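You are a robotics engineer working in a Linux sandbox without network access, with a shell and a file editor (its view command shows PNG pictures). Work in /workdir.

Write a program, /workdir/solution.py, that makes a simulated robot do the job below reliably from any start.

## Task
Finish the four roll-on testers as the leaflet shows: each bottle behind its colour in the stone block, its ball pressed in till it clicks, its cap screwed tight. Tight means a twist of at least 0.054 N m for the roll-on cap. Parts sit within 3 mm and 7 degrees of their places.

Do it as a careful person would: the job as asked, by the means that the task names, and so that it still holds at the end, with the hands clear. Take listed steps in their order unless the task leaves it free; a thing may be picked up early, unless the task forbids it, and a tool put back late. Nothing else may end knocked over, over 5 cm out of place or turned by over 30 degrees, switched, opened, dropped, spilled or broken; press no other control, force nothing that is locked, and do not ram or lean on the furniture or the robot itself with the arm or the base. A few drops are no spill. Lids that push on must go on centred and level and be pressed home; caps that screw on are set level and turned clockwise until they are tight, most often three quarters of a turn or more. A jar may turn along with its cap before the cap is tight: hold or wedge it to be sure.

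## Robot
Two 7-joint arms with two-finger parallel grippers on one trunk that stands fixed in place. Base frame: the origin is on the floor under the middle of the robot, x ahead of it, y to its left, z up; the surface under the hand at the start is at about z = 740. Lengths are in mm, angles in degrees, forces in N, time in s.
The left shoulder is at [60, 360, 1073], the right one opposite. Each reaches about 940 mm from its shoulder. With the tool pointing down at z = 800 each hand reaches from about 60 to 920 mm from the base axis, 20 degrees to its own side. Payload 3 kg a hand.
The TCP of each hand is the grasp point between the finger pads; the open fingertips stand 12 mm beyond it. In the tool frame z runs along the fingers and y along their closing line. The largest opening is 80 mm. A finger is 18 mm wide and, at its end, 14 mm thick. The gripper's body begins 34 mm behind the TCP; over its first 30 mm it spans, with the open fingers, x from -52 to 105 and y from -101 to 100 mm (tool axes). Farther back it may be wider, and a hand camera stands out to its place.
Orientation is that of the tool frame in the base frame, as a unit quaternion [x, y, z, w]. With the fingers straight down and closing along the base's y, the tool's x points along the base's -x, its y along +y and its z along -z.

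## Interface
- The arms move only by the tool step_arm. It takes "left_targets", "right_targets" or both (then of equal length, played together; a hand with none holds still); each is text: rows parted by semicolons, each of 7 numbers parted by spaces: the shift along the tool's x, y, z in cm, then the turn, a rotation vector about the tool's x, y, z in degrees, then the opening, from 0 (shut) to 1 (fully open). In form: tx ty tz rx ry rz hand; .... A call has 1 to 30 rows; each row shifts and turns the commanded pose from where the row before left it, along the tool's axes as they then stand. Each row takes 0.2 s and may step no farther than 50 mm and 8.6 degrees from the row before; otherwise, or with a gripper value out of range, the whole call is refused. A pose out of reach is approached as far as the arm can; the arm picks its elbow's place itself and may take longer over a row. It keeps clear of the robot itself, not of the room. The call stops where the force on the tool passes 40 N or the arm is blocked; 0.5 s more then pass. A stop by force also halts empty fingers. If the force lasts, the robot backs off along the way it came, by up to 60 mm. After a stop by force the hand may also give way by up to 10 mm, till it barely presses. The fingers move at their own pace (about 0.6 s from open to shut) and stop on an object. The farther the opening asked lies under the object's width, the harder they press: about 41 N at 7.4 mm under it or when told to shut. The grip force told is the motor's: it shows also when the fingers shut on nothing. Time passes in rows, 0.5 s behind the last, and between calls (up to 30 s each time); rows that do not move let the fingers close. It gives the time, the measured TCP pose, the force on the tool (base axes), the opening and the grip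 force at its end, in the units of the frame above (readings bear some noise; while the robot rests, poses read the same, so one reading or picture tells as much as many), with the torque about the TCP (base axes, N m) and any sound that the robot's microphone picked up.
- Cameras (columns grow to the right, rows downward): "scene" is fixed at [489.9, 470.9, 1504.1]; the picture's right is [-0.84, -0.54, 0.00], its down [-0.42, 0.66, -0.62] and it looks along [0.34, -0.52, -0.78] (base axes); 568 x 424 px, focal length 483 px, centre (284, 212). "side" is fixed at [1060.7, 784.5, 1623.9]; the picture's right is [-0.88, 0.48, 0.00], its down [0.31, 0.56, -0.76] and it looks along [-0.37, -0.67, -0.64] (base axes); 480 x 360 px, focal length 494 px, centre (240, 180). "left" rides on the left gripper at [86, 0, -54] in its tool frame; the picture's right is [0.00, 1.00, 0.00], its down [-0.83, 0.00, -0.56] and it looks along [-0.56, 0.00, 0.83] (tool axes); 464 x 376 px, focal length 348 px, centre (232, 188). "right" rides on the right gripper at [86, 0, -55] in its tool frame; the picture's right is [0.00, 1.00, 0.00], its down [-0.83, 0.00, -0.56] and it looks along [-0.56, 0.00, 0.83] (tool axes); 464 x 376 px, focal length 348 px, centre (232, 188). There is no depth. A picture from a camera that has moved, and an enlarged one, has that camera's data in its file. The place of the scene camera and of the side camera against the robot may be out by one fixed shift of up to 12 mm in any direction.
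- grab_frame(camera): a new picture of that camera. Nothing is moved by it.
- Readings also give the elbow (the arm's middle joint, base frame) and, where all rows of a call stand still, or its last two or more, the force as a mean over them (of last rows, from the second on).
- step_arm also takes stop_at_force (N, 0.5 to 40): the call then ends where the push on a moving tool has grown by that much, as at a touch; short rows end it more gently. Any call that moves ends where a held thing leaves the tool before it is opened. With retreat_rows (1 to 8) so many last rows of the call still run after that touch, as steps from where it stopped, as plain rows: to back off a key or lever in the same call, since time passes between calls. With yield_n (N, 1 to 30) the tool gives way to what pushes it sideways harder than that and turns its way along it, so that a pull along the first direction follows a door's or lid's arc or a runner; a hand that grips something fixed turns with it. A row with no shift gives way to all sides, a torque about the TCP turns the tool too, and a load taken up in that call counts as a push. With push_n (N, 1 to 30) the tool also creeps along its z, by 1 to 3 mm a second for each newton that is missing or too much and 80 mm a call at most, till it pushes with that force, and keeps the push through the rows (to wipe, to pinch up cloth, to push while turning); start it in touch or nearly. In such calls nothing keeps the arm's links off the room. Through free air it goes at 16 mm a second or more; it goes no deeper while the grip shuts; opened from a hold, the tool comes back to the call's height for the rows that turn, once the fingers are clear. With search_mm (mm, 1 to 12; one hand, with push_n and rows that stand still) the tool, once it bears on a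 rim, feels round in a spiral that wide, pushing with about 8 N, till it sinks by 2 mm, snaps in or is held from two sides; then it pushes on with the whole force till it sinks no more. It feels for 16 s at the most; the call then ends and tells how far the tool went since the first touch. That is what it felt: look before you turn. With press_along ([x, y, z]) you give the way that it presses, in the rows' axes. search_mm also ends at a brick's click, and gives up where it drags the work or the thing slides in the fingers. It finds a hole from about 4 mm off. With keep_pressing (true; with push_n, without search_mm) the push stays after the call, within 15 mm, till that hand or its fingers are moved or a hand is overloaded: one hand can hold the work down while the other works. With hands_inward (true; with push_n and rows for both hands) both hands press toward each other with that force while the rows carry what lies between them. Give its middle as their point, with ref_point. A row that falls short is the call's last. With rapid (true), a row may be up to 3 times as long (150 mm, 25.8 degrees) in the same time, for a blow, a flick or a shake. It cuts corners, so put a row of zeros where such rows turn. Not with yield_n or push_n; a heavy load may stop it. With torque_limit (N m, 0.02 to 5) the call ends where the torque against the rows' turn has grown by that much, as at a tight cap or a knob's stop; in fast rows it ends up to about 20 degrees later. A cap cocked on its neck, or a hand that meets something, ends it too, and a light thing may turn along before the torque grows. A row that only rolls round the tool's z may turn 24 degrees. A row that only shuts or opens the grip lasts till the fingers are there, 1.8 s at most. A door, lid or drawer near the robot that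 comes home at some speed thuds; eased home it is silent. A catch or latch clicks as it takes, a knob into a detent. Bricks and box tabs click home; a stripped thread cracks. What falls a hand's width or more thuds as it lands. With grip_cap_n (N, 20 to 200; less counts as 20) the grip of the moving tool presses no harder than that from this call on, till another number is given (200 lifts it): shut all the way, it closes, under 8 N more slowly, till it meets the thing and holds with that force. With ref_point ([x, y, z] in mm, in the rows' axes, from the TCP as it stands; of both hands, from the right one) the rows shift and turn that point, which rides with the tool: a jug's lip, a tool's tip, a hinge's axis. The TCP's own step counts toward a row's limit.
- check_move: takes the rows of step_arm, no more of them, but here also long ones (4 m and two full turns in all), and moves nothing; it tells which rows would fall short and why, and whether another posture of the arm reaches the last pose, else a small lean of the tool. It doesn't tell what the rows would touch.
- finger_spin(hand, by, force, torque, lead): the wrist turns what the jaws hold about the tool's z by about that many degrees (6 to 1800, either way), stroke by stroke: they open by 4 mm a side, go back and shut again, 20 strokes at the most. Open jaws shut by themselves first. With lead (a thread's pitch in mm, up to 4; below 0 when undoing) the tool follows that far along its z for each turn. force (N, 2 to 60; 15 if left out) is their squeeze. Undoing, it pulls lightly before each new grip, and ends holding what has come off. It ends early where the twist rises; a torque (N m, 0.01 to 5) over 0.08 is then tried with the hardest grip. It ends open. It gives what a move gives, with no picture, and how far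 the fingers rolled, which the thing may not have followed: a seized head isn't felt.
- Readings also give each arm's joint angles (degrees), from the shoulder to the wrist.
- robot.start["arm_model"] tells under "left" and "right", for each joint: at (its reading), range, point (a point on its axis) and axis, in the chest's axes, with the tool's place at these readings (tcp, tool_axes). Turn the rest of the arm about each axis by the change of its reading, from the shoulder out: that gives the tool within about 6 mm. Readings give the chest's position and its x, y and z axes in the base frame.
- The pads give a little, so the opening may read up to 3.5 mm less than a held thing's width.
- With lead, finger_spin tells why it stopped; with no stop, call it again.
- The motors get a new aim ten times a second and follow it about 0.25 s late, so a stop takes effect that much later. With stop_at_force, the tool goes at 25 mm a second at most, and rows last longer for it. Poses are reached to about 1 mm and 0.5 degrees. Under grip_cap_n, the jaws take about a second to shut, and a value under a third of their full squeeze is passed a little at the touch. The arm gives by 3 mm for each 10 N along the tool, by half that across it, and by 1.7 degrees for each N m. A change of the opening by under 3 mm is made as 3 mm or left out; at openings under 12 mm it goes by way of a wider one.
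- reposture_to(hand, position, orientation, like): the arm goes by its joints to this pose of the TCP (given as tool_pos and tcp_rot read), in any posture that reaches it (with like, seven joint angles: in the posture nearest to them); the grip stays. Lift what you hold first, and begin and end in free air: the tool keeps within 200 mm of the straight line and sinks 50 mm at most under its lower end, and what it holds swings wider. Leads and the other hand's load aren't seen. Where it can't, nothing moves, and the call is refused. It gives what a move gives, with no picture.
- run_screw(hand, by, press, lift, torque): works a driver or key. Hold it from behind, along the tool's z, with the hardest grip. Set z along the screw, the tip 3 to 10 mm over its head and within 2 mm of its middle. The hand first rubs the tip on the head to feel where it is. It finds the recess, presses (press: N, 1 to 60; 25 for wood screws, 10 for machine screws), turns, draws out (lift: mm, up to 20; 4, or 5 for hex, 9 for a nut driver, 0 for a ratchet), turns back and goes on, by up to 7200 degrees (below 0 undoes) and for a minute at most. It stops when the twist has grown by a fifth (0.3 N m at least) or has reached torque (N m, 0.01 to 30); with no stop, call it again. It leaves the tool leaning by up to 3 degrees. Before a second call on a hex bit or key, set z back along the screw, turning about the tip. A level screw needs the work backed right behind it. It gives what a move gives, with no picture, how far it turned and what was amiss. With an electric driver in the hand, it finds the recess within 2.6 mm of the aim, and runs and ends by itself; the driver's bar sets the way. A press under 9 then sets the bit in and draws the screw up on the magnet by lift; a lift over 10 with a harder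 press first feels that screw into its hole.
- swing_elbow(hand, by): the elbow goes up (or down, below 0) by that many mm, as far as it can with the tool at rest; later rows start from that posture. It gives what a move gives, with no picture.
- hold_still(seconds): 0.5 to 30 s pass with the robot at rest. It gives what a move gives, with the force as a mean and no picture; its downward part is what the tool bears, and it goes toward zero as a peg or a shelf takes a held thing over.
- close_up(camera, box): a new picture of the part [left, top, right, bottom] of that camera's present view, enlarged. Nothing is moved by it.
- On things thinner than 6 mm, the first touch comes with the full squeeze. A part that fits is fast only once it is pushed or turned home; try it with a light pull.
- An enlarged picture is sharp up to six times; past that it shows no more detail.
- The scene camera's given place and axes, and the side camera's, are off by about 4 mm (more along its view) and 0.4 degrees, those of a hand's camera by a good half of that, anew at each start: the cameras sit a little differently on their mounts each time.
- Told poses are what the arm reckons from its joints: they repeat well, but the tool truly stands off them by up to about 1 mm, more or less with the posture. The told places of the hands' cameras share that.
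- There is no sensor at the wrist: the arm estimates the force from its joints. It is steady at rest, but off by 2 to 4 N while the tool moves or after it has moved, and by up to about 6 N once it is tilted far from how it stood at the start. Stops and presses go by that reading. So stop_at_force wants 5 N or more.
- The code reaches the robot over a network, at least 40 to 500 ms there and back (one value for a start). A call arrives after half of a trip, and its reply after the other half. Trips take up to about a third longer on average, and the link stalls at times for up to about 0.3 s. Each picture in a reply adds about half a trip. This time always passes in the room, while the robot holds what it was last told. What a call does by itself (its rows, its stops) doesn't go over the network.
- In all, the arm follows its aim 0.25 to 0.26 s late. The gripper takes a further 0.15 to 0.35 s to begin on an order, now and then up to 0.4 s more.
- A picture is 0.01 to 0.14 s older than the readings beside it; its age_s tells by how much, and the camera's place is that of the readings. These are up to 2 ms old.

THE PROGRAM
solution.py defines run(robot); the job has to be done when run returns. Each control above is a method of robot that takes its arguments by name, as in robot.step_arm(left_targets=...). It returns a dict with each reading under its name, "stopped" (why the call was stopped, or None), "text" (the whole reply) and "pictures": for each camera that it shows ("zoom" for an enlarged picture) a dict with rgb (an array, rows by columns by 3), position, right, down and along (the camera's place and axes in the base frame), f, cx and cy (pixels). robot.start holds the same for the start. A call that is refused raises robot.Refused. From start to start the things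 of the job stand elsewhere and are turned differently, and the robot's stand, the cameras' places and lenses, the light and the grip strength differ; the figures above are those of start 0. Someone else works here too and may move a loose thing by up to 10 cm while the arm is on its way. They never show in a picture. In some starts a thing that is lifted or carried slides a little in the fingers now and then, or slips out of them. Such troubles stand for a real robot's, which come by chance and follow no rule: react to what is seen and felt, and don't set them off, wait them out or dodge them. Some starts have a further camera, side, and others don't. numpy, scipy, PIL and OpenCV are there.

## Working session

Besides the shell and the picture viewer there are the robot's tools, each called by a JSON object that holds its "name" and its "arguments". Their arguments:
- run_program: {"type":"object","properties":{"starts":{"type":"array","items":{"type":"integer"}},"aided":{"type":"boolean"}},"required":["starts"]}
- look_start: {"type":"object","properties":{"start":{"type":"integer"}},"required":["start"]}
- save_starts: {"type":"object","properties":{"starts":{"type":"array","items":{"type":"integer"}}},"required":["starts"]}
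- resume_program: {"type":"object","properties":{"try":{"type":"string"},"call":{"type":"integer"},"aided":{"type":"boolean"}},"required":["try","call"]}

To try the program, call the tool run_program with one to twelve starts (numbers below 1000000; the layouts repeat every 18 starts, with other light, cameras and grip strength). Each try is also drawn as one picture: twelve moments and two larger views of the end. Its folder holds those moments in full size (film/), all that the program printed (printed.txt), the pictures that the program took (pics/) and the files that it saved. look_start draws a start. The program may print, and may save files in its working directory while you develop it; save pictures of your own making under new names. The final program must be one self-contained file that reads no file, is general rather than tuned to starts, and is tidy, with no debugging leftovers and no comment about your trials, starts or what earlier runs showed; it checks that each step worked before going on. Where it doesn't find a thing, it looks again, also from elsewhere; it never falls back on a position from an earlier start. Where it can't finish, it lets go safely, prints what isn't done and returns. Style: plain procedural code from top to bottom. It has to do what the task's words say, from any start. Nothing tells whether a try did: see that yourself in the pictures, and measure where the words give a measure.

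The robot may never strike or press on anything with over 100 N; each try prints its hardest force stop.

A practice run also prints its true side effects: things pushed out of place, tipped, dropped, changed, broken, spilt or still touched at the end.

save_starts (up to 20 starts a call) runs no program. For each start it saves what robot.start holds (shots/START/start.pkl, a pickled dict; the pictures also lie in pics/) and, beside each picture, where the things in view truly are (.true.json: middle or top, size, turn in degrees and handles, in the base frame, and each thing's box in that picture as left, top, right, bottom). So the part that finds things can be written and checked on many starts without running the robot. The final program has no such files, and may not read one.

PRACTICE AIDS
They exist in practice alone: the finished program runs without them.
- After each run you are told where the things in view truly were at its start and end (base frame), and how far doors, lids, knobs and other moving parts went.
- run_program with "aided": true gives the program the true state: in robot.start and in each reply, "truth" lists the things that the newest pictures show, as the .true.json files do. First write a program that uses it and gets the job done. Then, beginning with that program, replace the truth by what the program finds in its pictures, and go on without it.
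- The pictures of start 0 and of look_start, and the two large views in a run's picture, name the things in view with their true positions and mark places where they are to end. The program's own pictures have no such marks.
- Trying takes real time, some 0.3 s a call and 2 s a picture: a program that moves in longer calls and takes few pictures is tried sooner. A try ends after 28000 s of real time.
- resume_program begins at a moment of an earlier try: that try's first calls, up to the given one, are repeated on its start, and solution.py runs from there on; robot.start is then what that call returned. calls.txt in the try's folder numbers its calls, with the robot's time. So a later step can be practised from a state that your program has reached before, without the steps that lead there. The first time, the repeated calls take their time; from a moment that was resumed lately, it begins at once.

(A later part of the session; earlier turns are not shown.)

```bash
cd /workdir && ls && wc -l src/*.py && cat src/10_head.py src/20_motion.py
```

```text
dev
pics
runs
shots
solution.py
src
src_020
start0
view
   88 src/10_head.py
  285 src/20_motion.py
  406 src/30_vision.py
  113 src/40_survey.py
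  215 src/50_plan.py
  421 src/60_skills.py
   33 src/70_run.py
 1561 total
"""Finishes four roll-on testers: bottles into the stone block, balls pressed in, caps screwed tight.

Lengths are in mm, angles in degrees, forces in N. A pose is (x, y, z, yaw, tilt) in the base frame.
A part's pose gives its middle; its tilt is 0 when it stands and 90 or -90 when it lies.
A tool's pose gives its TCP; its tilt is 0 when the fingers point straight down, and the tilt turns it
about the fingers' closing line.
"""
import cv2
import numpy as np
from scipy.optimize import least_squares
from scipy.spatial.transform import Rotation

HANDS = ("left", "right")
SIDE = {"left": 1, "right": -1}
UP = np.array([0, 0, 1, 0, 0])
FINGERS_DOWN = np.diag([-1.0, 1.0, -1.0])

# The block's and the holder's poses give the middles of their tops, the leaflet's that of its front foot.
COLOURS = ("purple", "green", "orange", "pink")
BLOCK_SIZE = (192, 68, 28)
HOLES = np.array([[x, 10, 0] for x in (-69, -23, 23, 69)], float)
HOLE_RADIUS, HOLE_DEPTH = 10.3, 18
PATCH_Y, PATCH_SIZE = -19.5, (37.5, 20)
HOLDER_SIZE = (176, 40, 22)
SOCKETS = np.array([[x, 0, 0] for x in (-67.5, -22.5, 22.5, 67.5)], float)
LEAFLET_WIDTH, LEAFLET_DEPTH, LEAFLET_HEIGHT, LEAFLET_SLOPE = 420, 193, 265, 1.88

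# Each part is round. pieces: its convex pieces, as (height over its middle, radius);
# grip: the height of the TCP over its middle; seat: the height of its middle over the block when it is home.
PARTS = {
    "bottle": dict(length=70, radius=10, grip=14, seat=17, bands=[(-19.1, 10.1), (18.6, 10.1)],
                   pieces=[[(-35, 9.7), (-34, 10.2), (19.2, 10.2), (23.6, 7.5)], [(23.6, 7.5), (27, 7.9), (32, 7.9), (35, 7.2)]]),
    "ball": dict(length=22, radius=7, grip=11.3, seat=55.5, bands=[(9.4, 4.3)],
                 pieces=[[(-3, 7.25), (6, 7.25), (9.4, 5), (11, 2)], [(-11, 5), (-3, 5.4)]]),
    "cap": dict(length=29, radius=10.5, grip=10.5, seat=56, bands=[(-14.3, 10.3), (13.5, 10.2), (14.3, 9.4)],
                pieces=[[(-14.3, 10.3), (13.5, 10.3), (14.3, 9.4)]]),
}
STEM = 8
THREAD_TURN, THREAD_RISE = 720, 6
AREA = ((330, 960), (-520, 470))


class Trouble(Exception):
    """A step did not go as it should."""


def turn_of(pose):
    """Rotation matrices of one pose or of an array of poses."""
    pose = np.asarray(pose, float)
    yaw, tilt = np.radians(pose[..., 3]), np.radians(pose[..., 4])
    cy, sy, ct, st = np.cos(yaw), np.sin(yaw), np.cos(tilt), np.sin(tilt)
    rows = [cy * ct, -sy, -cy * st, sy * ct, cy, -sy * st, st, 0 * st, ct]
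    return np.stack(rows, -1).reshape(*pose.shape[:-1], 3, 3)


def to_base(pose, points):
    """Points given in the frame of a pose (or of each of many poses), in the base frame."""
    pose = np.asarray(pose, float)
    return np.atleast_2d(points) @ np.swapaxes(turn_of(pose), -1, -2) + pose[..., None, :3]


def to_frame(pose, points):
    return (points - pose[:3]) @ turn_of(pose)


def lies(part):
    return abs(abs(part["pose"][4]) - 90) < 45


def wrap(angle):
    return (angle + 180) % 360 - 180


def bearing(vector):
    return np.degrees(np.arctan2(vector[..., 1], vector[..., 0]))


def elevation(vector):
    return np.degrees(np.arctan2(vector[..., 2], np.hypot(vector[..., 0], vector[..., 1])))


def apart(one, other):
    """Distance as seen from above."""
    return np.hypot(one[..., 0] - other[..., 0], one[..., 1] - other[..., 1])


def grid(*axes):
    return np.stack(np.meshgrid(*axes, indexing="ij"), -1).reshape(-1, len(axes)).astype(float)
# ---------------------------------------------------------------- moving the arms

def make_rig(robot):
    start = robot.start
    chest, axes = np.array(start["chest position"]), np.array(start["chest axes"])
    return dict(robot=robot, reply=start,
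                shoulder={hand: chest + start["arm_model"][hand]["point"][0] @ axes for hand in HANDS},
                opening={hand: 80.0 for hand in HANDS},
                mount={hand: np.zeros(6) for hand in HANDS},
                tint={hand: None for hand in HANDS},
                load={hand: None for hand in HANDS},
                clicked=False, shunned=[])


def reading(rig, hand, name):
    return np.array(rig["reply"][f"{hand}_{name}"])


def tool_pose(rig, hand):
    """The measured pose, with the yaw counted the way the wrist has wound."""
    position = reading(rig, hand, "tool_pos")
    turn = Rotation.from_quat(reading(rig, hand, "tcp_rot")).as_matrix() @ FINGERS_DOWN
    wound = bearing(position - rig["shoulder"][hand]) + SIDE[hand] * reading(rig, hand, "joint angles")[6]
    yaw = wound + wrap(np.degrees(np.arctan2(-turn[0, 1], turn[1, 1])) - wound)
    return np.array([*position, yaw, np.degrees(np.arctan2(turn[2, 0], turn[2, 2]))])


def between(start, poses, step, turn):
    """Poses from start through the given ones, at most step and turn from each other."""
    path = []
    for pose in poses:
        gap = pose - start
        count = int(np.ceil(max(np.linalg.norm(gap[:3]) / step, np.hypot(*gap[3:]) / turn)))
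        path += [start + gap * (k + 1) / count for k in range(count)]
        start = pose
    return np.array(path or [start])


def rows_along(rig, hand, path):
    """The rows that take the tool from where it stands along a path."""
    position = reading(rig, hand, "tool_pos")
    facing = Rotation.from_quat(reading(rig, hand, "tcp_rot")).as_matrix()
    rows = []
    for pose in path:
        turn = turn_of(pose) @ FINGERS_DOWN
        rows.append([*(pose[:3] - position) @ facing / 10,
                     *Rotation.from_matrix(facing.T @ turn).as_rotvec(degrees=True)])
        position, facing = pose[:3], turn
    return rows


def as_targets(rig, hand, rows):
    opening = rig["opening"][hand] / 80
    return {f"{hand}_targets": ";".join(" ".join(f"{value:.4f}" for value in (*row, opening)) for row in rows)}


def play(rig, hand, rows, **options):
    """Plays rows; gives the reason if they were stopped."""
    for first in range(0, len(rows), 30):
        rig["reply"] = rig["robot"].step_arm(**as_targets(rig, hand, rows[first:first + 30]), **options)
        rig["clicked"] |= any(sound in str(rig["reply"].get("heard")) for sound in ("snap", "click"))
        if rig["reply"]["stopped"]:
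            break
    return rig["reply"]["stopped"]


def still(count):
    return [[0] * 6] * count


def move(rig, hand, poses, step=45, tolerance=0.8):
    """Goes through the poses in free air and makes sure of the last one."""
    for _ in range(3):
        path = between(tool_pose(rig, hand), poses, step, 8)
        stopped = play(rig, hand, rows_along(rig, hand, path) + still(1))
        if stopped:
            raise Trouble(f"the {hand} arm was stopped: {stopped}")
        miss = tool_pose(rig, hand) - poses[-1]
        off, turned = np.linalg.norm(miss[:3]), np.hypot(*miss[3:])
        if off < tolerance and turned < tolerance:
            return
        if off > 20 or turned > 6:
            break
        poses = poses[-1:]
    if off > 2.5 or turned > 2:
        raise Trouble(f"the {hand} arm fell short by {off:.0f} mm and {turned:.0f} degrees")


def rows_up(rig, hand, rise, step):
    """Rows that go straight up (or down, below 0), whatever small error the pose has."""
    count = int(np.ceil(abs(rise) / step))
    upward = Rotation.from_quat(reading(rig, hand, "tcp_rot")).inv().apply([0, 0, rise / count / 10])
    return [[*upward, 0, 0, 0]] * count


def set_opening(rig, hand, opening):
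    """Opens or shuts the fingers; gives the opening that they reach."""
    rig["opening"][hand] = float(opening)
    play(rig, hand, still(3))
    return reading(rig, hand, "opening")


def can_reach(rig, hand, poses):
    start = tool_pose(rig, hand)
    for step, turn in ((100, 20), (200, 40), (400, 80)):
        path = between(start, poses, step, turn)
        if len(path) <= 30:
            break
    try:
        verdict = rig["robot"].check_move(**as_targets(rig, hand, rows_along(rig, hand, path)))
    except rig["robot"].Refused:
        return False
    return not verdict.get(f"{hand} hand would fall short")


# ---------------------------------------------------------------- keeping clear of things

def box_points(xs, ys, zs, spacing):
    """Points on the faces of a box."""
    axes = [np.linspace(low, high, int(np.ceil((high - low) / spacing)) + 1) for low, high in (xs, ys, zs)]
    points = grid(*axes)
    return points[((points == points.min(0)) | (points == points.max(0))).any(1)]


FAR = 40.0
PARKED = (420, 350, 320, -45, 0)
CAMERA = np.array([86, 0, -54])
WRIST = box_points((-1, 1), (-1, 1), (-1, 1), 0.5)
WRIST *= 65 / np.linalg.norm(WRIST, axis=1, keepdims=True)


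def hand_points(opening):
    """Points on the fingers, and on the rest of the hand with its camera and wrist, in the tool frame."""
    finger = np.vstack([box_points((-9, 9), (0, 14), (-9, 12), 6), box_points((-10, 10), (0, 20), (-22, -14), 7),
                        box_points((-10, 10), (0, 26), (-34, -26), 7)]) + [0, opening / 2, 0]
    rest = [box_points((-22, 22), (-101, 101), (-50, -34), 11), box_points((-32, 32), (-101, 101), (-115, -60), 22),
            box_points((-52, -28), (-15, 15), (-85, -47), 12), box_points((72, 114), (-18, 18), (-90, -48), 11),
            box_points((40, 72), (-8, 8), (-115, -80), 16), box_points((-55, 55), (-95, 95), (-160, -120), 28),
            box_points((-50, 50), (-50, 50), (-260, -180), 33)]
    return np.vstack([finger, finger * [1, -1, 1]]), np.vstack(rest)


def ring_points(rings, count):
    angles = np.linspace(0, 2 * np.pi, count, endpoint=False)
    return np.array([[r * np.cos(a), r * np.sin(a), s] for s, r in rings for a in angles])


def prism(pose, half_x, half_y, radius, top, slope=0.0):
    """An obstacle: a rounded rectangle on the table, raised to a top that may rise along its y."""
    return dict(pose=np.array([*pose[:2], 0, pose[3], 0]), half=(half_x, half_y), radius=radius, top=top, slope=slope)


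def part_prism(part):
    length, radius, pose = PARTS[part["kind"]]["length"], PARTS[part["kind"]]["radius"], part["pose"]
    if abs(abs(pose[4]) - 90) > 45:
        return prism(pose, 0, 0, radius, pose[2] + length / 2)
    return prism(pose, length / 2, radius, 0, pose[2] + radius)


def obstacles(world, but=()):
    """All that stands on the table, without the parts in but. What lies beside the searched area counts as taken."""
    found = [part_prism(part) for part in world["loose"] + fitted_parts(world)
             if not any(apart(part["pose"], other["pose"]) < 6 for other in but)]
    for name, size in (("block", BLOCK_SIZE), ("holder", HOLDER_SIZE)):
        if world[name] is not None:
            found.append(prism(world[name], size[0] / 2, size[1] / 2, 0, world[name][2]))
    found += [prism([650, limit + np.sign(limit) * 100, 0, 0], 400, 100, 0, world["table"] + 110) for limit in AREA[1]]
    if world["leaflet"] is not None:
        middle = [*to_base(world["leaflet"], [0, LEAFLET_DEPTH / 2, 0])[0], *world["leaflet"][3:]]
        found.append(prism(middle, LEAFLET_WIDTH / 2, LEAFLET_DEPTH / 2, 0, world["table"] + LEAFLET_HEIGHT,
                           LEAFLET_SLOPE))
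    return found


def distance_to(thing, table, points):
    """For each set of points, the least distance to an obstacle, as far as FAR."""
    low, high = points.min((0, 1)), points.max((0, 1))
    span = np.hypot(*thing["half"]) + thing["radius"] + FAR
    if thing["top"] + FAR < low[2] or apart(np.clip(thing["pose"][:3], low, high), thing["pose"]) > span:
        return np.full(len(points), FAR)
    local = to_frame(thing["pose"], points)
    beside = np.hypot(*[np.maximum(np.abs(local[..., k]) - thing["half"][k], 0) for k in (0, 1)]) - thing["radius"]
    above = local[..., 2] - thing["top"]
    if thing["slope"]:
        face = table + thing["slope"] * (local[..., 1] + thing["half"][1])
        above = np.maximum(above, (local[..., 2] - face) / np.hypot(1, thing["slope"]))
    return np.minimum(np.hypot(np.maximum(beside, 0), np.maximum(above, 0)).min(1), FAR)


def clearances(rig, hand, world, poses, opening, but=(), load=None):
    """How far the hand, with what it holds, stays from the table and each obstacle (columns) at each pose (rows)."""
    poses = np.atleast_2d(poses)
    fingers, rest = [to_base(poses, points @ FINGERS_DOWN) for points in hand_points(opening)]
    rest = np.concatenate([rest, wrist_point(rig, hand, poses)[:, None] + WRIST], 1)
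    if load is not None:
        rest = np.concatenate([rest, to_base(held_pose(poses, load), ring_points(sum(PARTS[load["kind"]]["pieces"], []), 12))], 1)
    gaps = [np.minimum(distance_to(thing, world["table"], fingers), distance_to(thing, world["table"], rest) * 0.7)
            for thing in obstacles(world, but)]
    return np.column_stack(gaps + [(rest[..., 2].min(1) - world["table"]) * 0.7])


def wrist_point(rig, hand, poses):
    """Where the forearm ends: behind the tool, and off its axis toward the shoulder."""
    axis = turn_of(poses)[..., 2]
    behind = poses[..., :3] + 207 * axis
    inward = rig["shoulder"][hand] - behind
    inward -= axis * (inward * axis).sum(-1, keepdims=True)
    return behind + 88 * inward / np.linalg.norm(inward, axis=-1, keepdims=True)


def slack(rig, hand, poses):
    """How far each pose lies inside the arm's reach, the wrist's winding and the room; below 0, it lies outside."""
    wrist = wrist_point(rig, hand, poses)
    stretch = np.linalg.norm(wrist - rig["shoulder"][hand], axis=-1)
    wound = SIDE[hand] * (poses[..., 3] - bearing(poses[..., :3] - rig["shoulder"][hand]))
    return np.min([715 - stretch, stretch - 280, 3 * (105 - wound), 3 * (wound + 195), 480 - np.abs(wrist[..., 1])], 0)


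def route(rig, hand, world, start, end, load=None):
    """Poses that lead from start to end: up, across over all that is in the way, and down."""
    for level in np.arange(world["table"] + 110, world["table"] + 420, 20):
        corners = [pose + UP * max(level - pose[2], 0) for pose in (start, end)]
        across = between(corners[0], corners, 15, 8)
        opening = 20 if load else max(rig["opening"][hand], 40)
        if clearances(rig, hand, world, across, opening, load=load).min() > 12:
            break
    return corners + [end]


def straighten(rig, hand, pose):
    """If the elbow has wandered sideways, toward a wall perhaps, brings it back with the tool over this free pose."""
    if -5 < reading(rig, hand, "joint angles")[2] < 20:
        return
    move(rig, hand, [pose + UP * 30], tolerance=5)
    like = reading(rig, hand, "joint angles")
    like[[0, 2]] += 1.5 * (like[2] - 6) * np.array([1, -1])
    try:
        rig["reply"] = rig["robot"].reposture_to(hand=hand, position=rig["reply"][f"{hand}_tool_pos"],
                                                 orientation=rig["reply"][f"{hand}_tcp_rot"], like=like.tolist())
    except rig["robot"].Refused:
        rig["reply"] = rig["robot"].swing_elbow(hand=hand, by=100)


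def travel(rig, hand, world, pose, tolerance=0.8):
    """Takes the hand to a pose over all that is in the way. A wide tilt swings the elbow, so it is made in halves."""
    start, load = tool_pose(rig, hand), rig["load"][hand]
    up, across, _ = route(rig, hand, world, start, pose, load)
    if apart(start, pose) > 60 or np.abs(pose - start)[3:].max() > 30:
        straighten(rig, hand, up)
    if abs(pose[4] - start[4]) > 45:
        move(rig, hand, [up, (up + across) / 2], tolerance=5)
        straighten(rig, hand, (up + across) / 2)
    move(rig, hand, route(rig, hand, world, tool_pose(rig, hand), pose, load), tolerance=tolerance)


def mirrored(hand, world, pose):
    """A pose given for the left hand and over the table, for either hand."""
    return np.array(pose, float) * [1, SIDE[hand], 1, SIDE[hand], 1] + UP * world["table"]


def park(rig, hand, world):
    pose = mirrored(hand, world, PARKED)
    if np.abs(tool_pose(rig, hand) - pose).max() > 10:
        travel(rig, hand, world, pose, tolerance=5)


def other(hand):
    return HANDS[1 - HANDS.index(hand)]


def held_pose(tool, load):
    """The pose of a held part. A load keeps the part's middle and tilt as seen from the tool's pose."""
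    tool = np.asarray(tool, float)
    middle = to_base(tool, load["offset"])[..., 0, :]
    return np.concatenate([middle, tool[..., 3:] + [0, load["tilt"]]], -1)


def seat_pose(world, slot, kind):
    """Where a part sits when it is home."""
    return np.array([*to_base(world["block"], HOLES[slot] + [0, 0, PARTS[kind]["seat"]])[0], 0, 0])


def fitted_parts(world):
    return [dict(kind=kind, colour=COLOURS[slot], pose=seat_pose(world, slot, kind) + UP * rise)
            for slot, stack in enumerate(world["stacks"]) for kind, rise in stack.items()]
```

```bash
cd /workdir && cat src/30_vision.py src/40_survey.py
```

```text
# ---------------------------------------------------------------- pictures

# Looks of surfaces, as (brightness, red over green, green over blue) in logarithms and against the table's wood:
# the usual values, and their spread.
LOOKS = [("wood", (0, 0, 0), (0.35, 0.05, 0.06)),
         ("wood", (0.3, -0.07, -0.09), (0.3, 0.05, 0.05)),
         ("wood", (-0.6, -0.03, -0.04), (0.3, 0.05, 0.06)),
         ("holder", (0.6, 0.01, 0.15), (0.3, 0.07, 0.07)),
         ("pale", (0.85, -0.23, -0.19), (0.4, 0.06, 0.08)),
         ("dark", (-1.5, -0.15, -0.24), (0.5, 0.16, 0.1)),
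         ("dark", (-0.45, -0.27, -0.28), (0.45, 0.07, 0.09)),
         ("purple", (0.2, 0.15, -1.0), (0.6, 0.16, 0.2)),
         ("green", (0, -0.85, 0.42), (0.6, 0.18, 0.2)),
         ("orange", (0.4, 0.35, 0.65), (0.45, 0.22, 0.22)),
         ("pink", (0.7, 0.14, -0.43), (0.45, 0.17, 0.09))]
SURFACES = tuple(dict.fromkeys(name for name, _, _ in LOOKS))


def smoothed(rgb):
    return cv2.GaussianBlur(rgb.astype(np.float32), (0, 0), 0.7)


def look_of(rgb):
    red, green, blue = np.moveaxis(np.log(smoothed(rgb) + 8), 2, 0)
    return np.dstack([(red + green + blue) / 3, red - green, green - blue])


def wood_tint(pictures):
    """The tint that most of the pictures' area has."""
    tints = np.vstack([look_of(picture["rgb"])[::3, ::3, 1:].reshape(-1, 2) for picture in pictures])
    tints = tints[(tints > 0.03).all(1)]
    tint = np.median(tints, 0)
    for _ in range(5):
        tint = np.median(tints[(np.abs(tints - tint) < 0.08).all(1)], 0)
    return tint


def surfaces_in(rgb, tint):
    """For each pixel, how likely each surface is."""
    look = look_of(rgb)
    wood = (np.abs(look[..., 1:] - tint) < (0.08, 0.08)).all(2).astype(np.float32)
    usual = np.array([np.median(look[..., 0][wood > 0]) if wood.sum() > 500 else look[..., 0].mean(), *tint])
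    small = cv2.resize(np.dstack([look * wood[..., None], wood]), None, fx=0.125, fy=0.125, interpolation=cv2.INTER_AREA)
    near = cv2.resize(cv2.GaussianBlur(small, (0, 0), 4), wood.shape[::-1])
    look -= (near[..., :3] + 0.05 * usual) / (near[..., 3:] + 0.05)
    odds = np.zeros((*wood.shape, len(SURFACES)), np.float32)
    for name, middle, spread in LOOKS:
        off = (((look - np.float32(middle)) / np.float32(spread)) ** 2).sum(2)
        odds[..., SURFACES.index(name)] += (1 + off / 6) ** -5 / np.prod(spread) ** 0.5
    return odds / odds.sum(2, keepdims=True)


def mounted(view, mount):
    """The view, its camera shifted and turned on its mount by these amounts."""
    position, axes = view["told"]
    return dict(view, position=position + mount[:3] @ axes,
                axes=Rotation.from_rotvec(mount[3:], degrees=True).as_matrix() @ axes)


def project(view, points):
    seen = (points - view["position"]) @ view["axes"].T
    return view["centre"] + view["focal"] * seen[..., :2] / np.maximum(seen[..., 2:], 1)


def cover(mask, view, points, margin=0):
    """Blanks out the part of a mask that the hull of the points takes up."""
    hull = cv2.convexHull(np.clip(project(view, points), -5000, 5000).astype(np.int32))
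    cv2.fillConvexPoly(mask, hull, 0)
    if margin:
        cv2.polylines(mask, [hull], True, 0, 2 * margin)


def make_view(picture, mount, tint, tool, opening):
    """A picture with its camera, its surfaces and a mask of what the fingers leave in sight."""
    left, _, right = np.linalg.svd([picture["right"], picture["down"], picture["along"]])
    view = mounted(dict(told=(np.array(picture["position"]), left @ right), focal=picture["f"],
                        centre=np.array([picture["cx"], picture["cy"]]), rgb=smoothed(picture["rgb"])), mount)
    if tint is not None:
        view["surfaces"] = surfaces_in(picture["rgb"], tint)
    view["open"] = np.ones(picture["rgb"].shape[:2], np.uint8)
    view["open"][[0, -1]] = view["open"][:, [0, -1]] = 0
    for finger in np.split(hand_points(opening)[0], 2):
        cover(view["open"], view, to_base(tool, finger @ FINGERS_DOWN), round(view["focal"] / 100))
    return view


def pixels_of(view, points):
    """Row and column of each point, held inside the picture."""
    place = project(view, points)
    height, width = view["open"].shape
    return np.clip(place[..., 1], 0, height - 1).astype(int), np.clip(place[..., 0], 0, width - 1).astype(int)


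def body_points(thing):
    """The corners of a thing's convex pieces in its own frame."""
    if thing["kind"] in PARTS:
        return [ring_points(piece, 36) for piece in PARTS[thing["kind"]]["pieces"]]
    if thing["kind"] == "leaflet":
        return [np.array([[x, y, z] for x in (-LEAFLET_WIDTH / 2, LEAFLET_WIDTH / 2) for y, z in
                          ((0, 0), (LEAFLET_DEPTH, 0), (LEAFLET_HEIGHT / LEAFLET_SLOPE, LEAFLET_HEIGHT))])]
    if thing["kind"] == "patches":
        return [grid((-88, 88), (PATCH_Y - 11, PATCH_Y + 11), (0,))]
    size = BLOCK_SIZE if thing["kind"] == "block" else HOLDER_SIZE
    return [grid((-0.5, 0.5), (-0.5, 0.5), (-1, 0)) * size]


def without(views, things, margin=1):
    """The views with these things blanked out."""
    views = [dict(view, open=view["open"].copy()) for view in views]
    for view in views:
        for thing in things:
            for piece in body_points(thing):
                cover(view["open"], view, to_base(thing["pose"], piece), margin)
    return views


# ---------------------------------------------------------------- matching patterns of surfaces

def pattern(*groups):
    """Groups of (points, surfaces, weight): a weight over 0 asks for these surfaces there, one below 0 for others.

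    The first group has to show at least in part."""
    return [(np.array(points, float), [SURFACES.index(name) for name in names], weight)
            for points, names, weight in groups]


def facing(heights, radius, angles):
    """Points on a round part's side, at angles from the camera's direction. See round_axes for the five numbers."""
    return [[radius * np.cos(a), radius * np.sin(a), s, 0, 0] for s in heights for a in np.radians(angles)]


def flanks(heights, radius):
    return facing(heights, radius, (-90, 90))


def rim(height, radius, margin):
    """Points round the outline of a round part's end, a margin outside it."""
    end = np.sign(height)
    return [[0, (radius + margin) * np.sin(a), height, end * radius * np.cos(a), end * margin * np.cos(a)]
            for a in np.radians((-55, -20, 20, 55))]


def round_axes(view, poses):
    """For each pose: toward the camera, across, along the axis, and the axis as the camera sees it, foreshortened
    like an end's face and at full length. Also the sine of the angle under which the axis is seen."""
    axis, sight = turn_of(poses)[..., 2], view["position"] - poses[:, :3] + 1e-3
    sight /= np.linalg.norm(sight, axis=1, keepdims=True)
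    across = np.cross(axis, sight)
    sine = np.linalg.norm(across, axis=1, keepdims=True)
    across /= sine
    upward = np.cross(sight, across)
    return np.stack([np.cross(across, axis), across, axis, upward * np.sqrt(1.0001 - sine ** 2), upward], 1), sine[:, 0]


def bottle_groups(colour):
    label = facing((-15, -5, 5, 14), 10, (-62, -30, 0, 30, 62))
    return [(label, (colour,), 0.2), (label, (colour, "pale"), 0.35),
            (facing((-31, -25), 10, (-50, 0, 50)), ("dark",), 0.2),
            (facing((23, 28), 7.7, (-50, 0, 50)) + rim(34, 7.5, -3), ("dark",), 0.3),
            (flanks((-10, 0, 10), 13.5), (colour,), -0.25),
            (flanks((-28,), 14) + flanks((32,), 12) + rim(-35, 10, 3.5) + rim(35, 7.5, 3.5), ("dark",), -0.4)]


def leaflet_face(xs, rises):
    return [[x, rise / LEAFLET_SLOPE, rise] for x in xs for rise in rises]


PATTERNS = {
    "cap": pattern((flanks((-10, 0, 10), 8) + flanks((-8, 8), 2) + rim(-14.5, 10.4, -2.5) + rim(14.5, 10, -2.5), ("dark",), 1),
                   (flanks((-12, 0, 12), 13) + rim(-14.5, 10.4, 2.5) + rim(14.5, 10, 2.5), ("dark",), -0.8)),
    "ball": pattern((flanks((0, 4), 4.5) + flanks((2,), 1) + rim(-3, 6.9, -2.5) + rim(8, 6, -2.5), ("pale",), 1),
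                    (flanks((0, 5), 9.5) + rim(-11, 5.4, 2.5) + rim(9, 6, 2.5), ("pale",), -0.8)),
    "block": pattern((grid((-91, -46, 0, 46, 91), (-4, 14, 29), (0,)), ("pale",), 0.32),
                     *[(hole * [1, 0, 0] + grid((-15, 0, 15), (PATCH_Y - 6, PATCH_Y + 6), (0,)), (colour,), 0.17)
                       for hole, colour in zip(HOLES, COLOURS)]),
    "holder": pattern((grid((-84, -45, 0, 45, 84), (-16, 0, 16), (0,)), ("holder", "orange"), 1),
                      (grid((-60, 0, 60), (-26, 26), (0,)), ("holder",), -0.25),
                      (grid((-93, 93), (-10, 10), (0,)), ("holder",), -0.25),
                      (SOCKETS + [0, 0, 2], ("holder", "orange"), -0.15)),
    "leaflet": pattern((leaflet_face(np.linspace(-203, 203, 12), (6, 14)), ("pale",), 0.6),
                       (leaflet_face((-203, 203), (30, 60, 90, 120)), ("pale",), 0.4),
                       (grid(np.linspace(-203, 203, 12), (-7,), (0,)), ("pale",), -0.6),
                       (leaflet_face((-218, 218), (6, 20, 40)), ("pale",), -0.4)),
    "ball on bottle": pattern((flanks((0, 4), 4.5) + flanks((2,), 1) + rim(8, 6, -2.5), ("pale",), 0.6),
                              (facing((-7, -11), 7.7, (-40, 0, 40)), ("dark",), 0.4)),
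    "cap on bottle": pattern((flanks((-8, 0, 8), 8) + flanks((-4, 4), 2), ("dark",), 0.8),
                             (rim(14.5, 10, -2.5), ("dark",), 0.2), (flanks((0, 10), 13), ("dark",), -0.4)),
    **{colour + " in block": pattern(*bottle_groups(colour)[:2], (bottle_groups(colour)[3][0], ("dark",), 0.45))
       for colour in COLOURS},
    "leaflet foot": pattern(([[0, 12, 12]], ("pale",), 1), ([[0, -16, -6]], ("pale",), -1)),
    **{colour + " spot": pattern((grid((-8, 0, 8), (-8, 0, 8), (3,)), (colour,), 1)) for colour in COLOURS},
    **{colour: pattern(*bottle_groups(colour)) for colour in COLOURS}}


def match(views, name, poses):
    """How well a pattern shows at each pose: about 1 at best, 0 or less where it is out of sight."""
    shown, seen = np.zeros((2, len(PATTERNS[name]), len(poses)))
    for view in views:
        axes, worth = np.swapaxes(turn_of(poses), 1, 2), 1
        if PATTERNS[name][0][0].shape[1] == 5:
            axes, sine = round_axes(view, poses)
            worth = 1 if name in PARTS else np.minimum(2 * sine, 1) ** 2
        for k, (points, surfaces, _) in enumerate(PATTERNS[name]):
            rows, columns = pixels_of(view, points @ axes + poses[:, None, :3])
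            visible = view["open"][rows, columns]
            shown[k] += worth * (visible * sum(view["surfaces"][rows, columns, s] for s in surfaces)).mean(1)
            seen[k] += worth * visible.mean(1)
    weights = np.array([weight for _, _, weight in PATTERNS[name]])
    shares = (shown + 0.05 * (weights < 0)[:, None]) / (seen + 0.1)
    return weights @ shares * np.minimum(shares[0] / 0.15, 1)


def best_match(views, name, poses, step, turn):
    """The best of the poses, bettered in ever smaller steps, and its score."""
    if not len(poses):
        return None, -1
    scores = np.concatenate([match(views, name, some) for some in np.array_split(poses, len(poses) // 4000 + 1)])
    pose = poses[scores.argmax()]
    moves = grid((-1, -0.5, 0, 0.5, 1), (-1, -0.5, 0, 0.5, 1), (0,), (-1, -0.5, 0, 0.5, 1), (0,))
    for scale in (1, 0.7, 0.5):
        poses = pose + moves * [step, step, 0, turn, 0] * scale
        scores = match(views, name, poses)
        weights = np.exp((scores - scores.max()) / 0.02)
        pose = weights @ poses / weights.sum()
    return pose, scores.max()


# ---------------------------------------------------------------- fitting outlines to edges

def round_outline(view, part, floor):
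    """Points on a round part's outline and bands, in its own frame, with their directions along it."""
    pieces = [piece for piece in body_points(part) if to_base(part["pose"], piece)[:, 2].max() > floor + 2]
    pixels = [project(view, to_base(part["pose"], piece)).astype(np.float32) for piece in pieces]
    hulls = [cv2.convexHull(seen, returnPoints=False)[:, 0] for seen in pixels]
    points, ways = [], []
    for k, (piece, seen, hull) in enumerate(zip(pieces, pixels, hulls)):
        loop = np.append(hull, hull[0])
        run = np.append(0, np.cumsum(np.linalg.norm(np.diff(seen[loop], axis=0), axis=1)))
        for length in np.linspace(0, run[-1], 100 if k == 0 else 50, endpoint=False):
            side = np.searchsorted(run, length, "right") - 1
            share = (length - run[side]) / (run[side + 1] - run[side])
            spot = tuple(map(float, seen[loop[side]] * (1 - share) + seen[loop[side + 1]] * share))
            if all(cv2.pointPolygonTest(pixels[j][hulls[j]], spot, True) < -1 for j in range(len(pieces)) if j != k):
                ways.append(piece[loop[side + 1]] - piece[loop[side]])
                points.append(piece[loop[side]] + share * ways[-1])
    toward = np.radians(bearing(to_frame(part["pose"], view["position"])))
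    for height, radius in PARTS[part["kind"]]["bands"]:
        for angle in toward + np.linspace(-1, 1, 11):
            points.append([radius * np.cos(angle), radius * np.sin(angle), height])
            ways.append([-np.sin(angle), np.cos(angle), 0])
    return np.array(points), np.array(ways)


def block_outline():
    """Points on the borders of the block's patches and holes, with their directions along them."""
    marks = []
    for hole in HOLES:
        for sign in (-1, 1):
            marks += [[hole[0] + a * PATCH_SIZE[0], PATCH_Y + sign * PATCH_SIZE[1] / 2, 0, 1, 0, 0]
                      for a in np.linspace(-0.4, 0.4, 8)]
            marks += [[hole[0] + sign * PATCH_SIZE[0] / 2, PATCH_Y + a * PATCH_SIZE[1], 0, 0, 1, 0]
                      for a in np.linspace(-0.35, 0.35, 6)]
        marks += [[*hole[:2] + HOLE_RADIUS * np.array([np.cos(a), np.sin(a)]), -0.7, -np.sin(a), np.cos(a), 0]
                  for a in np.linspace(0, 2 * np.pi, 20, endpoint=False)]
    return np.hsplit(np.array(marks), 2)


def visible_outline(view, thing, floor):
    """The outline's points that are in sight and over the floor, their pixels, and its directions there."""
    points, ways = block_outline() if thing["kind"] == "block" else round_outline(view, thing, floor)
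    placed = to_base(thing["pose"], points)
    keep = (view["open"][pixels_of(view, placed)] > 0) & (placed[:, 2] > floor)
    if keep.sum() < 12:
        raise Trouble(f"the {thing['kind']} is out of sight")
    points, ways = points[keep], ways[keep] / np.linalg.norm(ways[keep], axis=1, keepdims=True)
    pixels = project(view, placed[keep])
    along = project(view, to_base(thing["pose"], points + 0.05 * ways)) - pixels
    return points, pixels, along / np.linalg.norm(along, axis=1, keepdims=True)


def edge_scores(view, thing, poses, floor):
    """How strongly the thing's outline is drawn in the picture at each of these poses near its own."""
    points, _, along = visible_outline(view, thing, floor)
    blur = 0.4 * view["focal"] / np.linalg.norm(thing["pose"][:3] - view["position"])
    soft = cv2.GaussianBlur(view["rgb"], (0, 0), blur)
    down, right = np.gradient(soft, axis=(0, 1)) / (soft.mean(2, keepdims=True) + 20) * (blur + 1)
    rows, columns = pixels_of(view, to_base(poses, points))
    across = np.linalg.norm(right[rows, columns] * along[:, 1:] - down[rows, columns] * along[:, :1], axis=2)
    lengthwise = np.linalg.norm(right[rows, columns] * along[:, :1] + down[rows, columns] * along[:, 1:], axis=2)
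    return (np.tanh(np.maximum(across - lengthwise, 0) / 0.25) * view["open"][rows, columns]).mean(1)


def find_edges(view, thing, reach, floor):
    """The edges in the picture within reach (mm) of the thing's outline."""
    points, pixels, along = visible_outline(view, thing, floor)
    normals = along[:, ::-1] * [1, -1]
    per_mm = view["focal"] / np.linalg.norm(thing["pose"][:3] - view["position"])
    pitch = max(0.5, per_mm / 12)
    count = int(max(reach * per_mm, 1.5) / pitch) + 3
    steps = np.arange(-count, count + 1) * pitch
    spots = pixels[:, None] + normals[:, None] * steps[:, None] - 0.5
    profile = sum(cv2.remap(view["rgb"], (spots + k * 2 * pitch * along[:, None]).astype(np.float32), None,
                            cv2.INTER_LINEAR, borderMode=cv2.BORDER_REPLICATE) for k in (-1, 0, 1)) / 3
    slope = np.linalg.norm(profile[:, 4:] - profile[:, :-4], axis=2) / (profile.mean((1, 2))[:, None] + 20)
    before, here, after = slope[:, :-2], slope[:, 1:-1], slope[:, 2:]
    steps = steps[3:-3]
    peaks = (here > before) * (here >= after) * np.minimum(here, 0.4 + 0.3 * here) * (1 - 0.5 * (steps / steps[-1]) ** 2)
    best = np.arange(len(points)), peaks.argmax(1)
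    shift = steps[best[1]] + pitch * 0.5 * (before - after)[best] / np.minimum((before - 2 * here + after)[best], -1e-6)
    weights = np.clip((here[best] - 0.05) / 0.25, 0, 1) * (peaks[best] > 0)
    return dict(points=points, pixels=pixels + normals * (shift * (weights > 0))[:, None], normals=normals,
                weights=weights, per_mm=per_mm)


def misfit(view, pose, edges):
    """How far (mm) the outline at a pose lies off the edges."""
    return ((project(view, to_base(pose, edges["points"])) - edges["pixels"]) * edges["normals"]).sum(1) / edges["per_mm"]


def fit(view, thing, spread, reaches=(2.5, 1.5, 0.8), floor=0, expected=None):
    """The pose that lays the thing's outline on the edges, and the share of the outline that lies on one.

    spread: how far each number of the pose is likely to be from the expected one."""
    pose, spread = thing["pose"], np.maximum(spread, 1e-3)
    expected = pose if expected is None else expected
    for reach in reaches:
        edges = find_edges(view, dict(thing, pose=pose), reach, floor)
        for _ in range(4):
            off = misfit(view, pose, edges)
            weights = edges["weights"] / (1 + (3 * off / reach) ** 2) / 0.5
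            slopes = np.column_stack([misfit(view, pose + 0.01 * move, edges) - off for move in np.eye(5)]) / 0.01
            pose = pose - np.linalg.lstsq(np.vstack([slopes * weights[:, None], np.diag(1 / spread)]),
                                          np.append(off * weights, (pose - expected) / spread), rcond=None)[0]
    off = misfit(view, pose, edges)
    return pose, np.mean((edges["weights"] > 0.2) * np.exp(-(off / 0.45) ** 2)), edges


def locate(view, part, name, span, floor=0):
    """Looks for a part within span of its place; gives its pose and how well it shows there, from 0 to 1."""
    shifts = np.arange(-span, span + 0.1, 1)
    best = (part["pose"], 0)
    turns = np.arange(-180, 180, 12) if part["kind"] == "ball" else np.arange(-21, 22, 7)
    for turn in turns if lies(part) else (0,):
        middle = part["pose"] + [0, 0, 0, turn, 0]
        poses = middle + grid(shifts, shifts, (0,), (0,), (0,))
        looks = match([view], name, poses)
        scores = edge_scores(view, dict(part, pose=middle), poses, floor) + 0.4 * looks
        if scores.max() > best[1] and looks[scores.argmax()] > 0.1:
            best = (poses[scores.argmax()], scores.max())
    if not best[1]:
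        return best
    return fit(view, dict(part, pose=best[0]), (2, 2, 0.15, 8 * lies(part), 0), (1.5, 1, 0.7), floor)[:2]


def slid_pose(view, tool, load):
    """The pose of a held part, which may have sunk in the fingers and turned about their closing line."""
    pose = held_pose(tool, load)
    slides = grid(np.arange(-4, 4.1), (-0.6, 0, 0.6), np.arange(-9, 3.1, 0.6), (0,), np.arange(-20, 21, 2))
    level = turn_of([0, 0, 0, tool[3], 0])
    poses = held_pose(tool + np.column_stack([slides[:, :3] @ level.T, slides[:, 3:]]), load)
    scores = edge_scores(view, dict(kind=load["kind"], pose=pose), poses, 0)
    sizes = np.linalg.norm(slides / [1.2, 3, 2.5, 1, 5], axis=1)
    if scores.max() < max(scores[sizes < 0.8].max() + 0.12, 0.45):
        return pose
    weights = np.exp((scores - scores.max()) / 0.015 - 1.5 * sizes)
    return weights @ poses / weights.sum()


def fit_mount(views, block):
    """The camera's shift and turn on its mount, and the block's pose, that agree with all views of the block."""
    sightings = []
    for view in views:
        rough, score = best_match([view], "block", block + grid((-6, 0, 6), (-6, 0, 6), (-4, 0, 4), (0,), (0,)), 4, 2)
        if score > 0.5:
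            _, quality, edges = fit(view, dict(kind="block", pose=rough), (5, 5, 5, 3, 1))
            if quality > 0.45:
                sightings.append((view, edges))
    if sum(edges["per_mm"] > 1.4 for _, edges in sightings) < 3:
        raise Trouble("the block was not seen well enough to set up the camera")
    guess, spread = np.append(block[:4], np.zeros(6)), np.array([8, 8, 2, 5, 2.5, 2.5, 2.5, 0.3, 0.3, 0.3])

    def errors(values):
        offs = [misfit(mounted(view, values[4:]), [*values[:4], 0], edges) * edges["weights"]
                * edges["per_mm"] / len(edges["weights"]) ** 0.5 * 3 for view, edges in sightings]
        return np.concatenate(offs + [(values - guess) / spread * 0.5])

    values = least_squares(errors, guess, x_scale=spread).x
    return values[4:], np.append(values[:4], 0)


def upturned(view, pose):
    """From -1 to 1, how much it looks as if a cap's ends were the other way round: its ribs stop short of the shut one."""
    angles = np.radians(bearing(to_frame(pose, view["position"])) + np.arange(-55, 55.1, 1))

    def ribs(heights):
        points = np.stack(np.broadcast_arrays(10.3 * np.cos(angles), 10.3 * np.sin(angles), heights[:, None]), -1)
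        spots = (project(view, to_base(pose, points)) - 0.5).astype(np.float32)
        shade = cv2.remap(view["rgb"], spots, None, cv2.INTER_LINEAR, borderMode=cv2.BORDER_REPLICATE).mean((0, 2))
        shade = np.log(shade + 20)[None]
        return (cv2.GaussianBlur(shade, (0, 0), 1.2) - cv2.GaussianBlur(shade, (0, 0), 6))[0]

    changes = []
    for end in (1, -1):
        within, outer = ribs(end * np.linspace(9, 11, 20)), ribs(end * np.linspace(12.4, 13.4, 12))
        changes.append(np.sum((outer - within) ** 2) / (np.sum(outer ** 2 + within ** 2) + 1e-3))
    return changes[1] - changes[0]
# ---------------------------------------------------------------- finding the things on the table

def spots_showing(views, surfaces, height_of, step):
    """The points over the table at which the views mostly show one of these surfaces."""
    spots = grid(*[np.arange(low, high, step) for low, high in AREA], (0,))
    spots[:, 2] = height_of(spots)
    shown, seen = np.zeros((2, len(spots)))
    for view in views:
        rows, columns = pixels_of(view, spots)
        seen += view["open"][rows, columns]
        shown += view["open"][rows, columns] * sum(view["surfaces"][rows, columns, SURFACES.index(s)] for s in surfaces)
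    return spots[shown > 0.5 * seen + 0.1]


def turned(spots, yaws, tilt=0):
    return np.column_stack([np.repeat(spots, len(yaws), 0), np.tile(yaws, len(spots)), np.full(len(spots) * len(yaws), tilt)])


def inside(pose, size, points, margin=0):
    return (np.abs(to_frame(pose, points)[..., :2]) < np.array(size[:2]) / 2 + margin).all(-1)


def ground(world, points):
    """The height of what lies under each point: the table, the block or the holder."""
    heights = np.full(len(points), world["table"])
    for name, size in (("block", BLOCK_SIZE), ("holder", HOLDER_SIZE)):
        if world[name] is not None:
            heights[inside(world[name], size, points, 3)] = world[name][2]
    return heights


def find_furniture(views, world):
    """Finds the block, the leaflet and the holder; gives the views without the leaflet."""
    table = world["table"]
    spots = spots_showing(views, ("green",), lambda spots: table + BLOCK_SIZE[2], 7)
    poses = turned(spots, np.arange(-180, 180, 8))
    poses[:, :3] = to_base(poses, [-HOLES[1, 0], -PATCH_Y, 0])[:, 0]
    pose, score = best_match(views, "block", poses, 6, 6)
    world["block"] = pose if score > 0.5 else None
    beside_block = without(views, [dict(kind="block", pose=pose)]) if score > 0.5 else views
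    spots = spots_showing(beside_block, ("pale",), lambda spots: table + 6, 9)
    spots = spots[match(beside_block, "leaflet foot", turned(spots, [-90])) > 0.3] - [0, 0, 6]
    pose, score = best_match(beside_block, "leaflet", turned(spots, np.arange(-135, -44, 3)), 8, 3)
    world["leaflet"] = pose if score > 0.45 else None
    if score > 0.45:
        views, beside_block = [without(some, [dict(kind="leaflet", pose=pose)]) for some in (views, beside_block)]
    spots = spots_showing(beside_block, ("holder", "orange", "pale"), lambda spots: table + HOLDER_SIZE[2], 6)
    pose, score = best_match(beside_block, "holder", turned(spots, np.arange(-180, 0, 6)), 5, 5)
    world["holder"] = pose if score > 0.4 else None
    return views


def find_part(views, world, kind, colour=None):
    """The likeliest loose part of a kind, standing or lying, and its score."""
    shape, name = PARTS[kind], colour or kind
    surfaces = {"bottle": (colour, "pale", "dark"), "ball": ("pale",), "cap": ("dark",)}[kind]
    others = [part_prism(part) for part in world["loose"] + fitted_parts(world)]
    found = []
    for height, yaws, tilt in ((shape["length"] / 2, [0], 0),
                               (shape["radius"], np.arange(0, 180 if kind == "cap" else 360, 15), -90)):
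        spots = spots_showing(views, surfaces, lambda spots: ground(world, spots) + height, 3)
        if kind == "bottle" and tilt:
            spots = spots[match(views, colour + " spot", turned(spots, [0])) > 0.1]
        if kind == "ball":
            spots = spots[~inside(world["block"], BLOCK_SIZE, spots, 12)]
        for thing in others:
            spots = spots[distance_to(thing, 0, spots[:, None] * [1, 1, 0]) > shape["radius"] - 4] if len(spots) else spots
        for doubted in (False, True):
            near = np.any([apart(spots, pose) < 12 for pose in world["doubted"] + [np.zeros(3)]], 0)
            pose, score = best_match(views, name, turned(spots[near == doubted], yaws, tilt), 3, 12 * bool(tilt))
            found.append((score - 0.2 * doubted, pose))
    score, pose = max(found, key=lambda pair: pair[0])
    return dict(kind=kind, colour=colour, pose=pose), score


def find_stacks(views, world):
    """Notes the parts that sit in or on their places without having been checked there."""
    for slot, stack in enumerate(world["stacks"]):
        for kind in PARTS:
            if (kind, slot) not in world["done"]:
                stack.pop(kind, None)
                seat = seat_pose(world, slot, kind)
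                poses = seat + grid((-2, 0, 2), (-2, 0, 2), np.arange(0, 13, 2), (0,), (0,))
                sight = without(views, [part for part in fitted_parts(world) if part["colour"] != COLOURS[slot]])
                scores = match(sight, COLOURS[slot] + " in block" if kind == "bottle" else kind + " on bottle", poses)
                if scores.max() > 0.5:
                    stack[kind] = poses[scores.argmax(), 2] - seat[2]
                break


def find_parts(views, world):
    """Lists the loose parts that are still wanted, as far as they show."""
    find_stacks(views, world)
    world["loose"] = []
    world["bare"] = spots_showing(views, ("wood",), lambda spots: world["table"], 25)
    views = without(views, fitted_parts(world) + [dict(kind="patches", pose=world["block"])], 2)
    if world["holder"] is not None:
        for socket in to_base(world["holder"], SOCKETS + [0, 0, PARTS["ball"]["length"] / 2 - STEM]):
            pose, score = best_match(views, "ball", turned(socket + grid((-3, 0, 3), (-3, 0, 3), (0,)), [0]), 2, 0)
            if score > 0.35:
                world["loose"].append(dict(kind="ball", colour=None, pose=pose))
        views = without(views, world["loose"], 2)
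    for kind in ("bottle", "cap", "ball"):
        wanted = [slot for slot, stack in enumerate(world["stacks"]) if kind not in stack]
        for slot in wanted[sum(part["kind"] == kind for part in world["loose"]):]:
            part, score = find_part(views, world, kind, COLOURS[slot] if kind == "bottle" else None)
            if score > 0.35:
                world["loose"].append(part)
                views = without(views, [part], 2)


def missing_parts(world):
    return sum(len(PARTS) - len(stack) for stack in world["stacks"]) - len(world["loose"])
```

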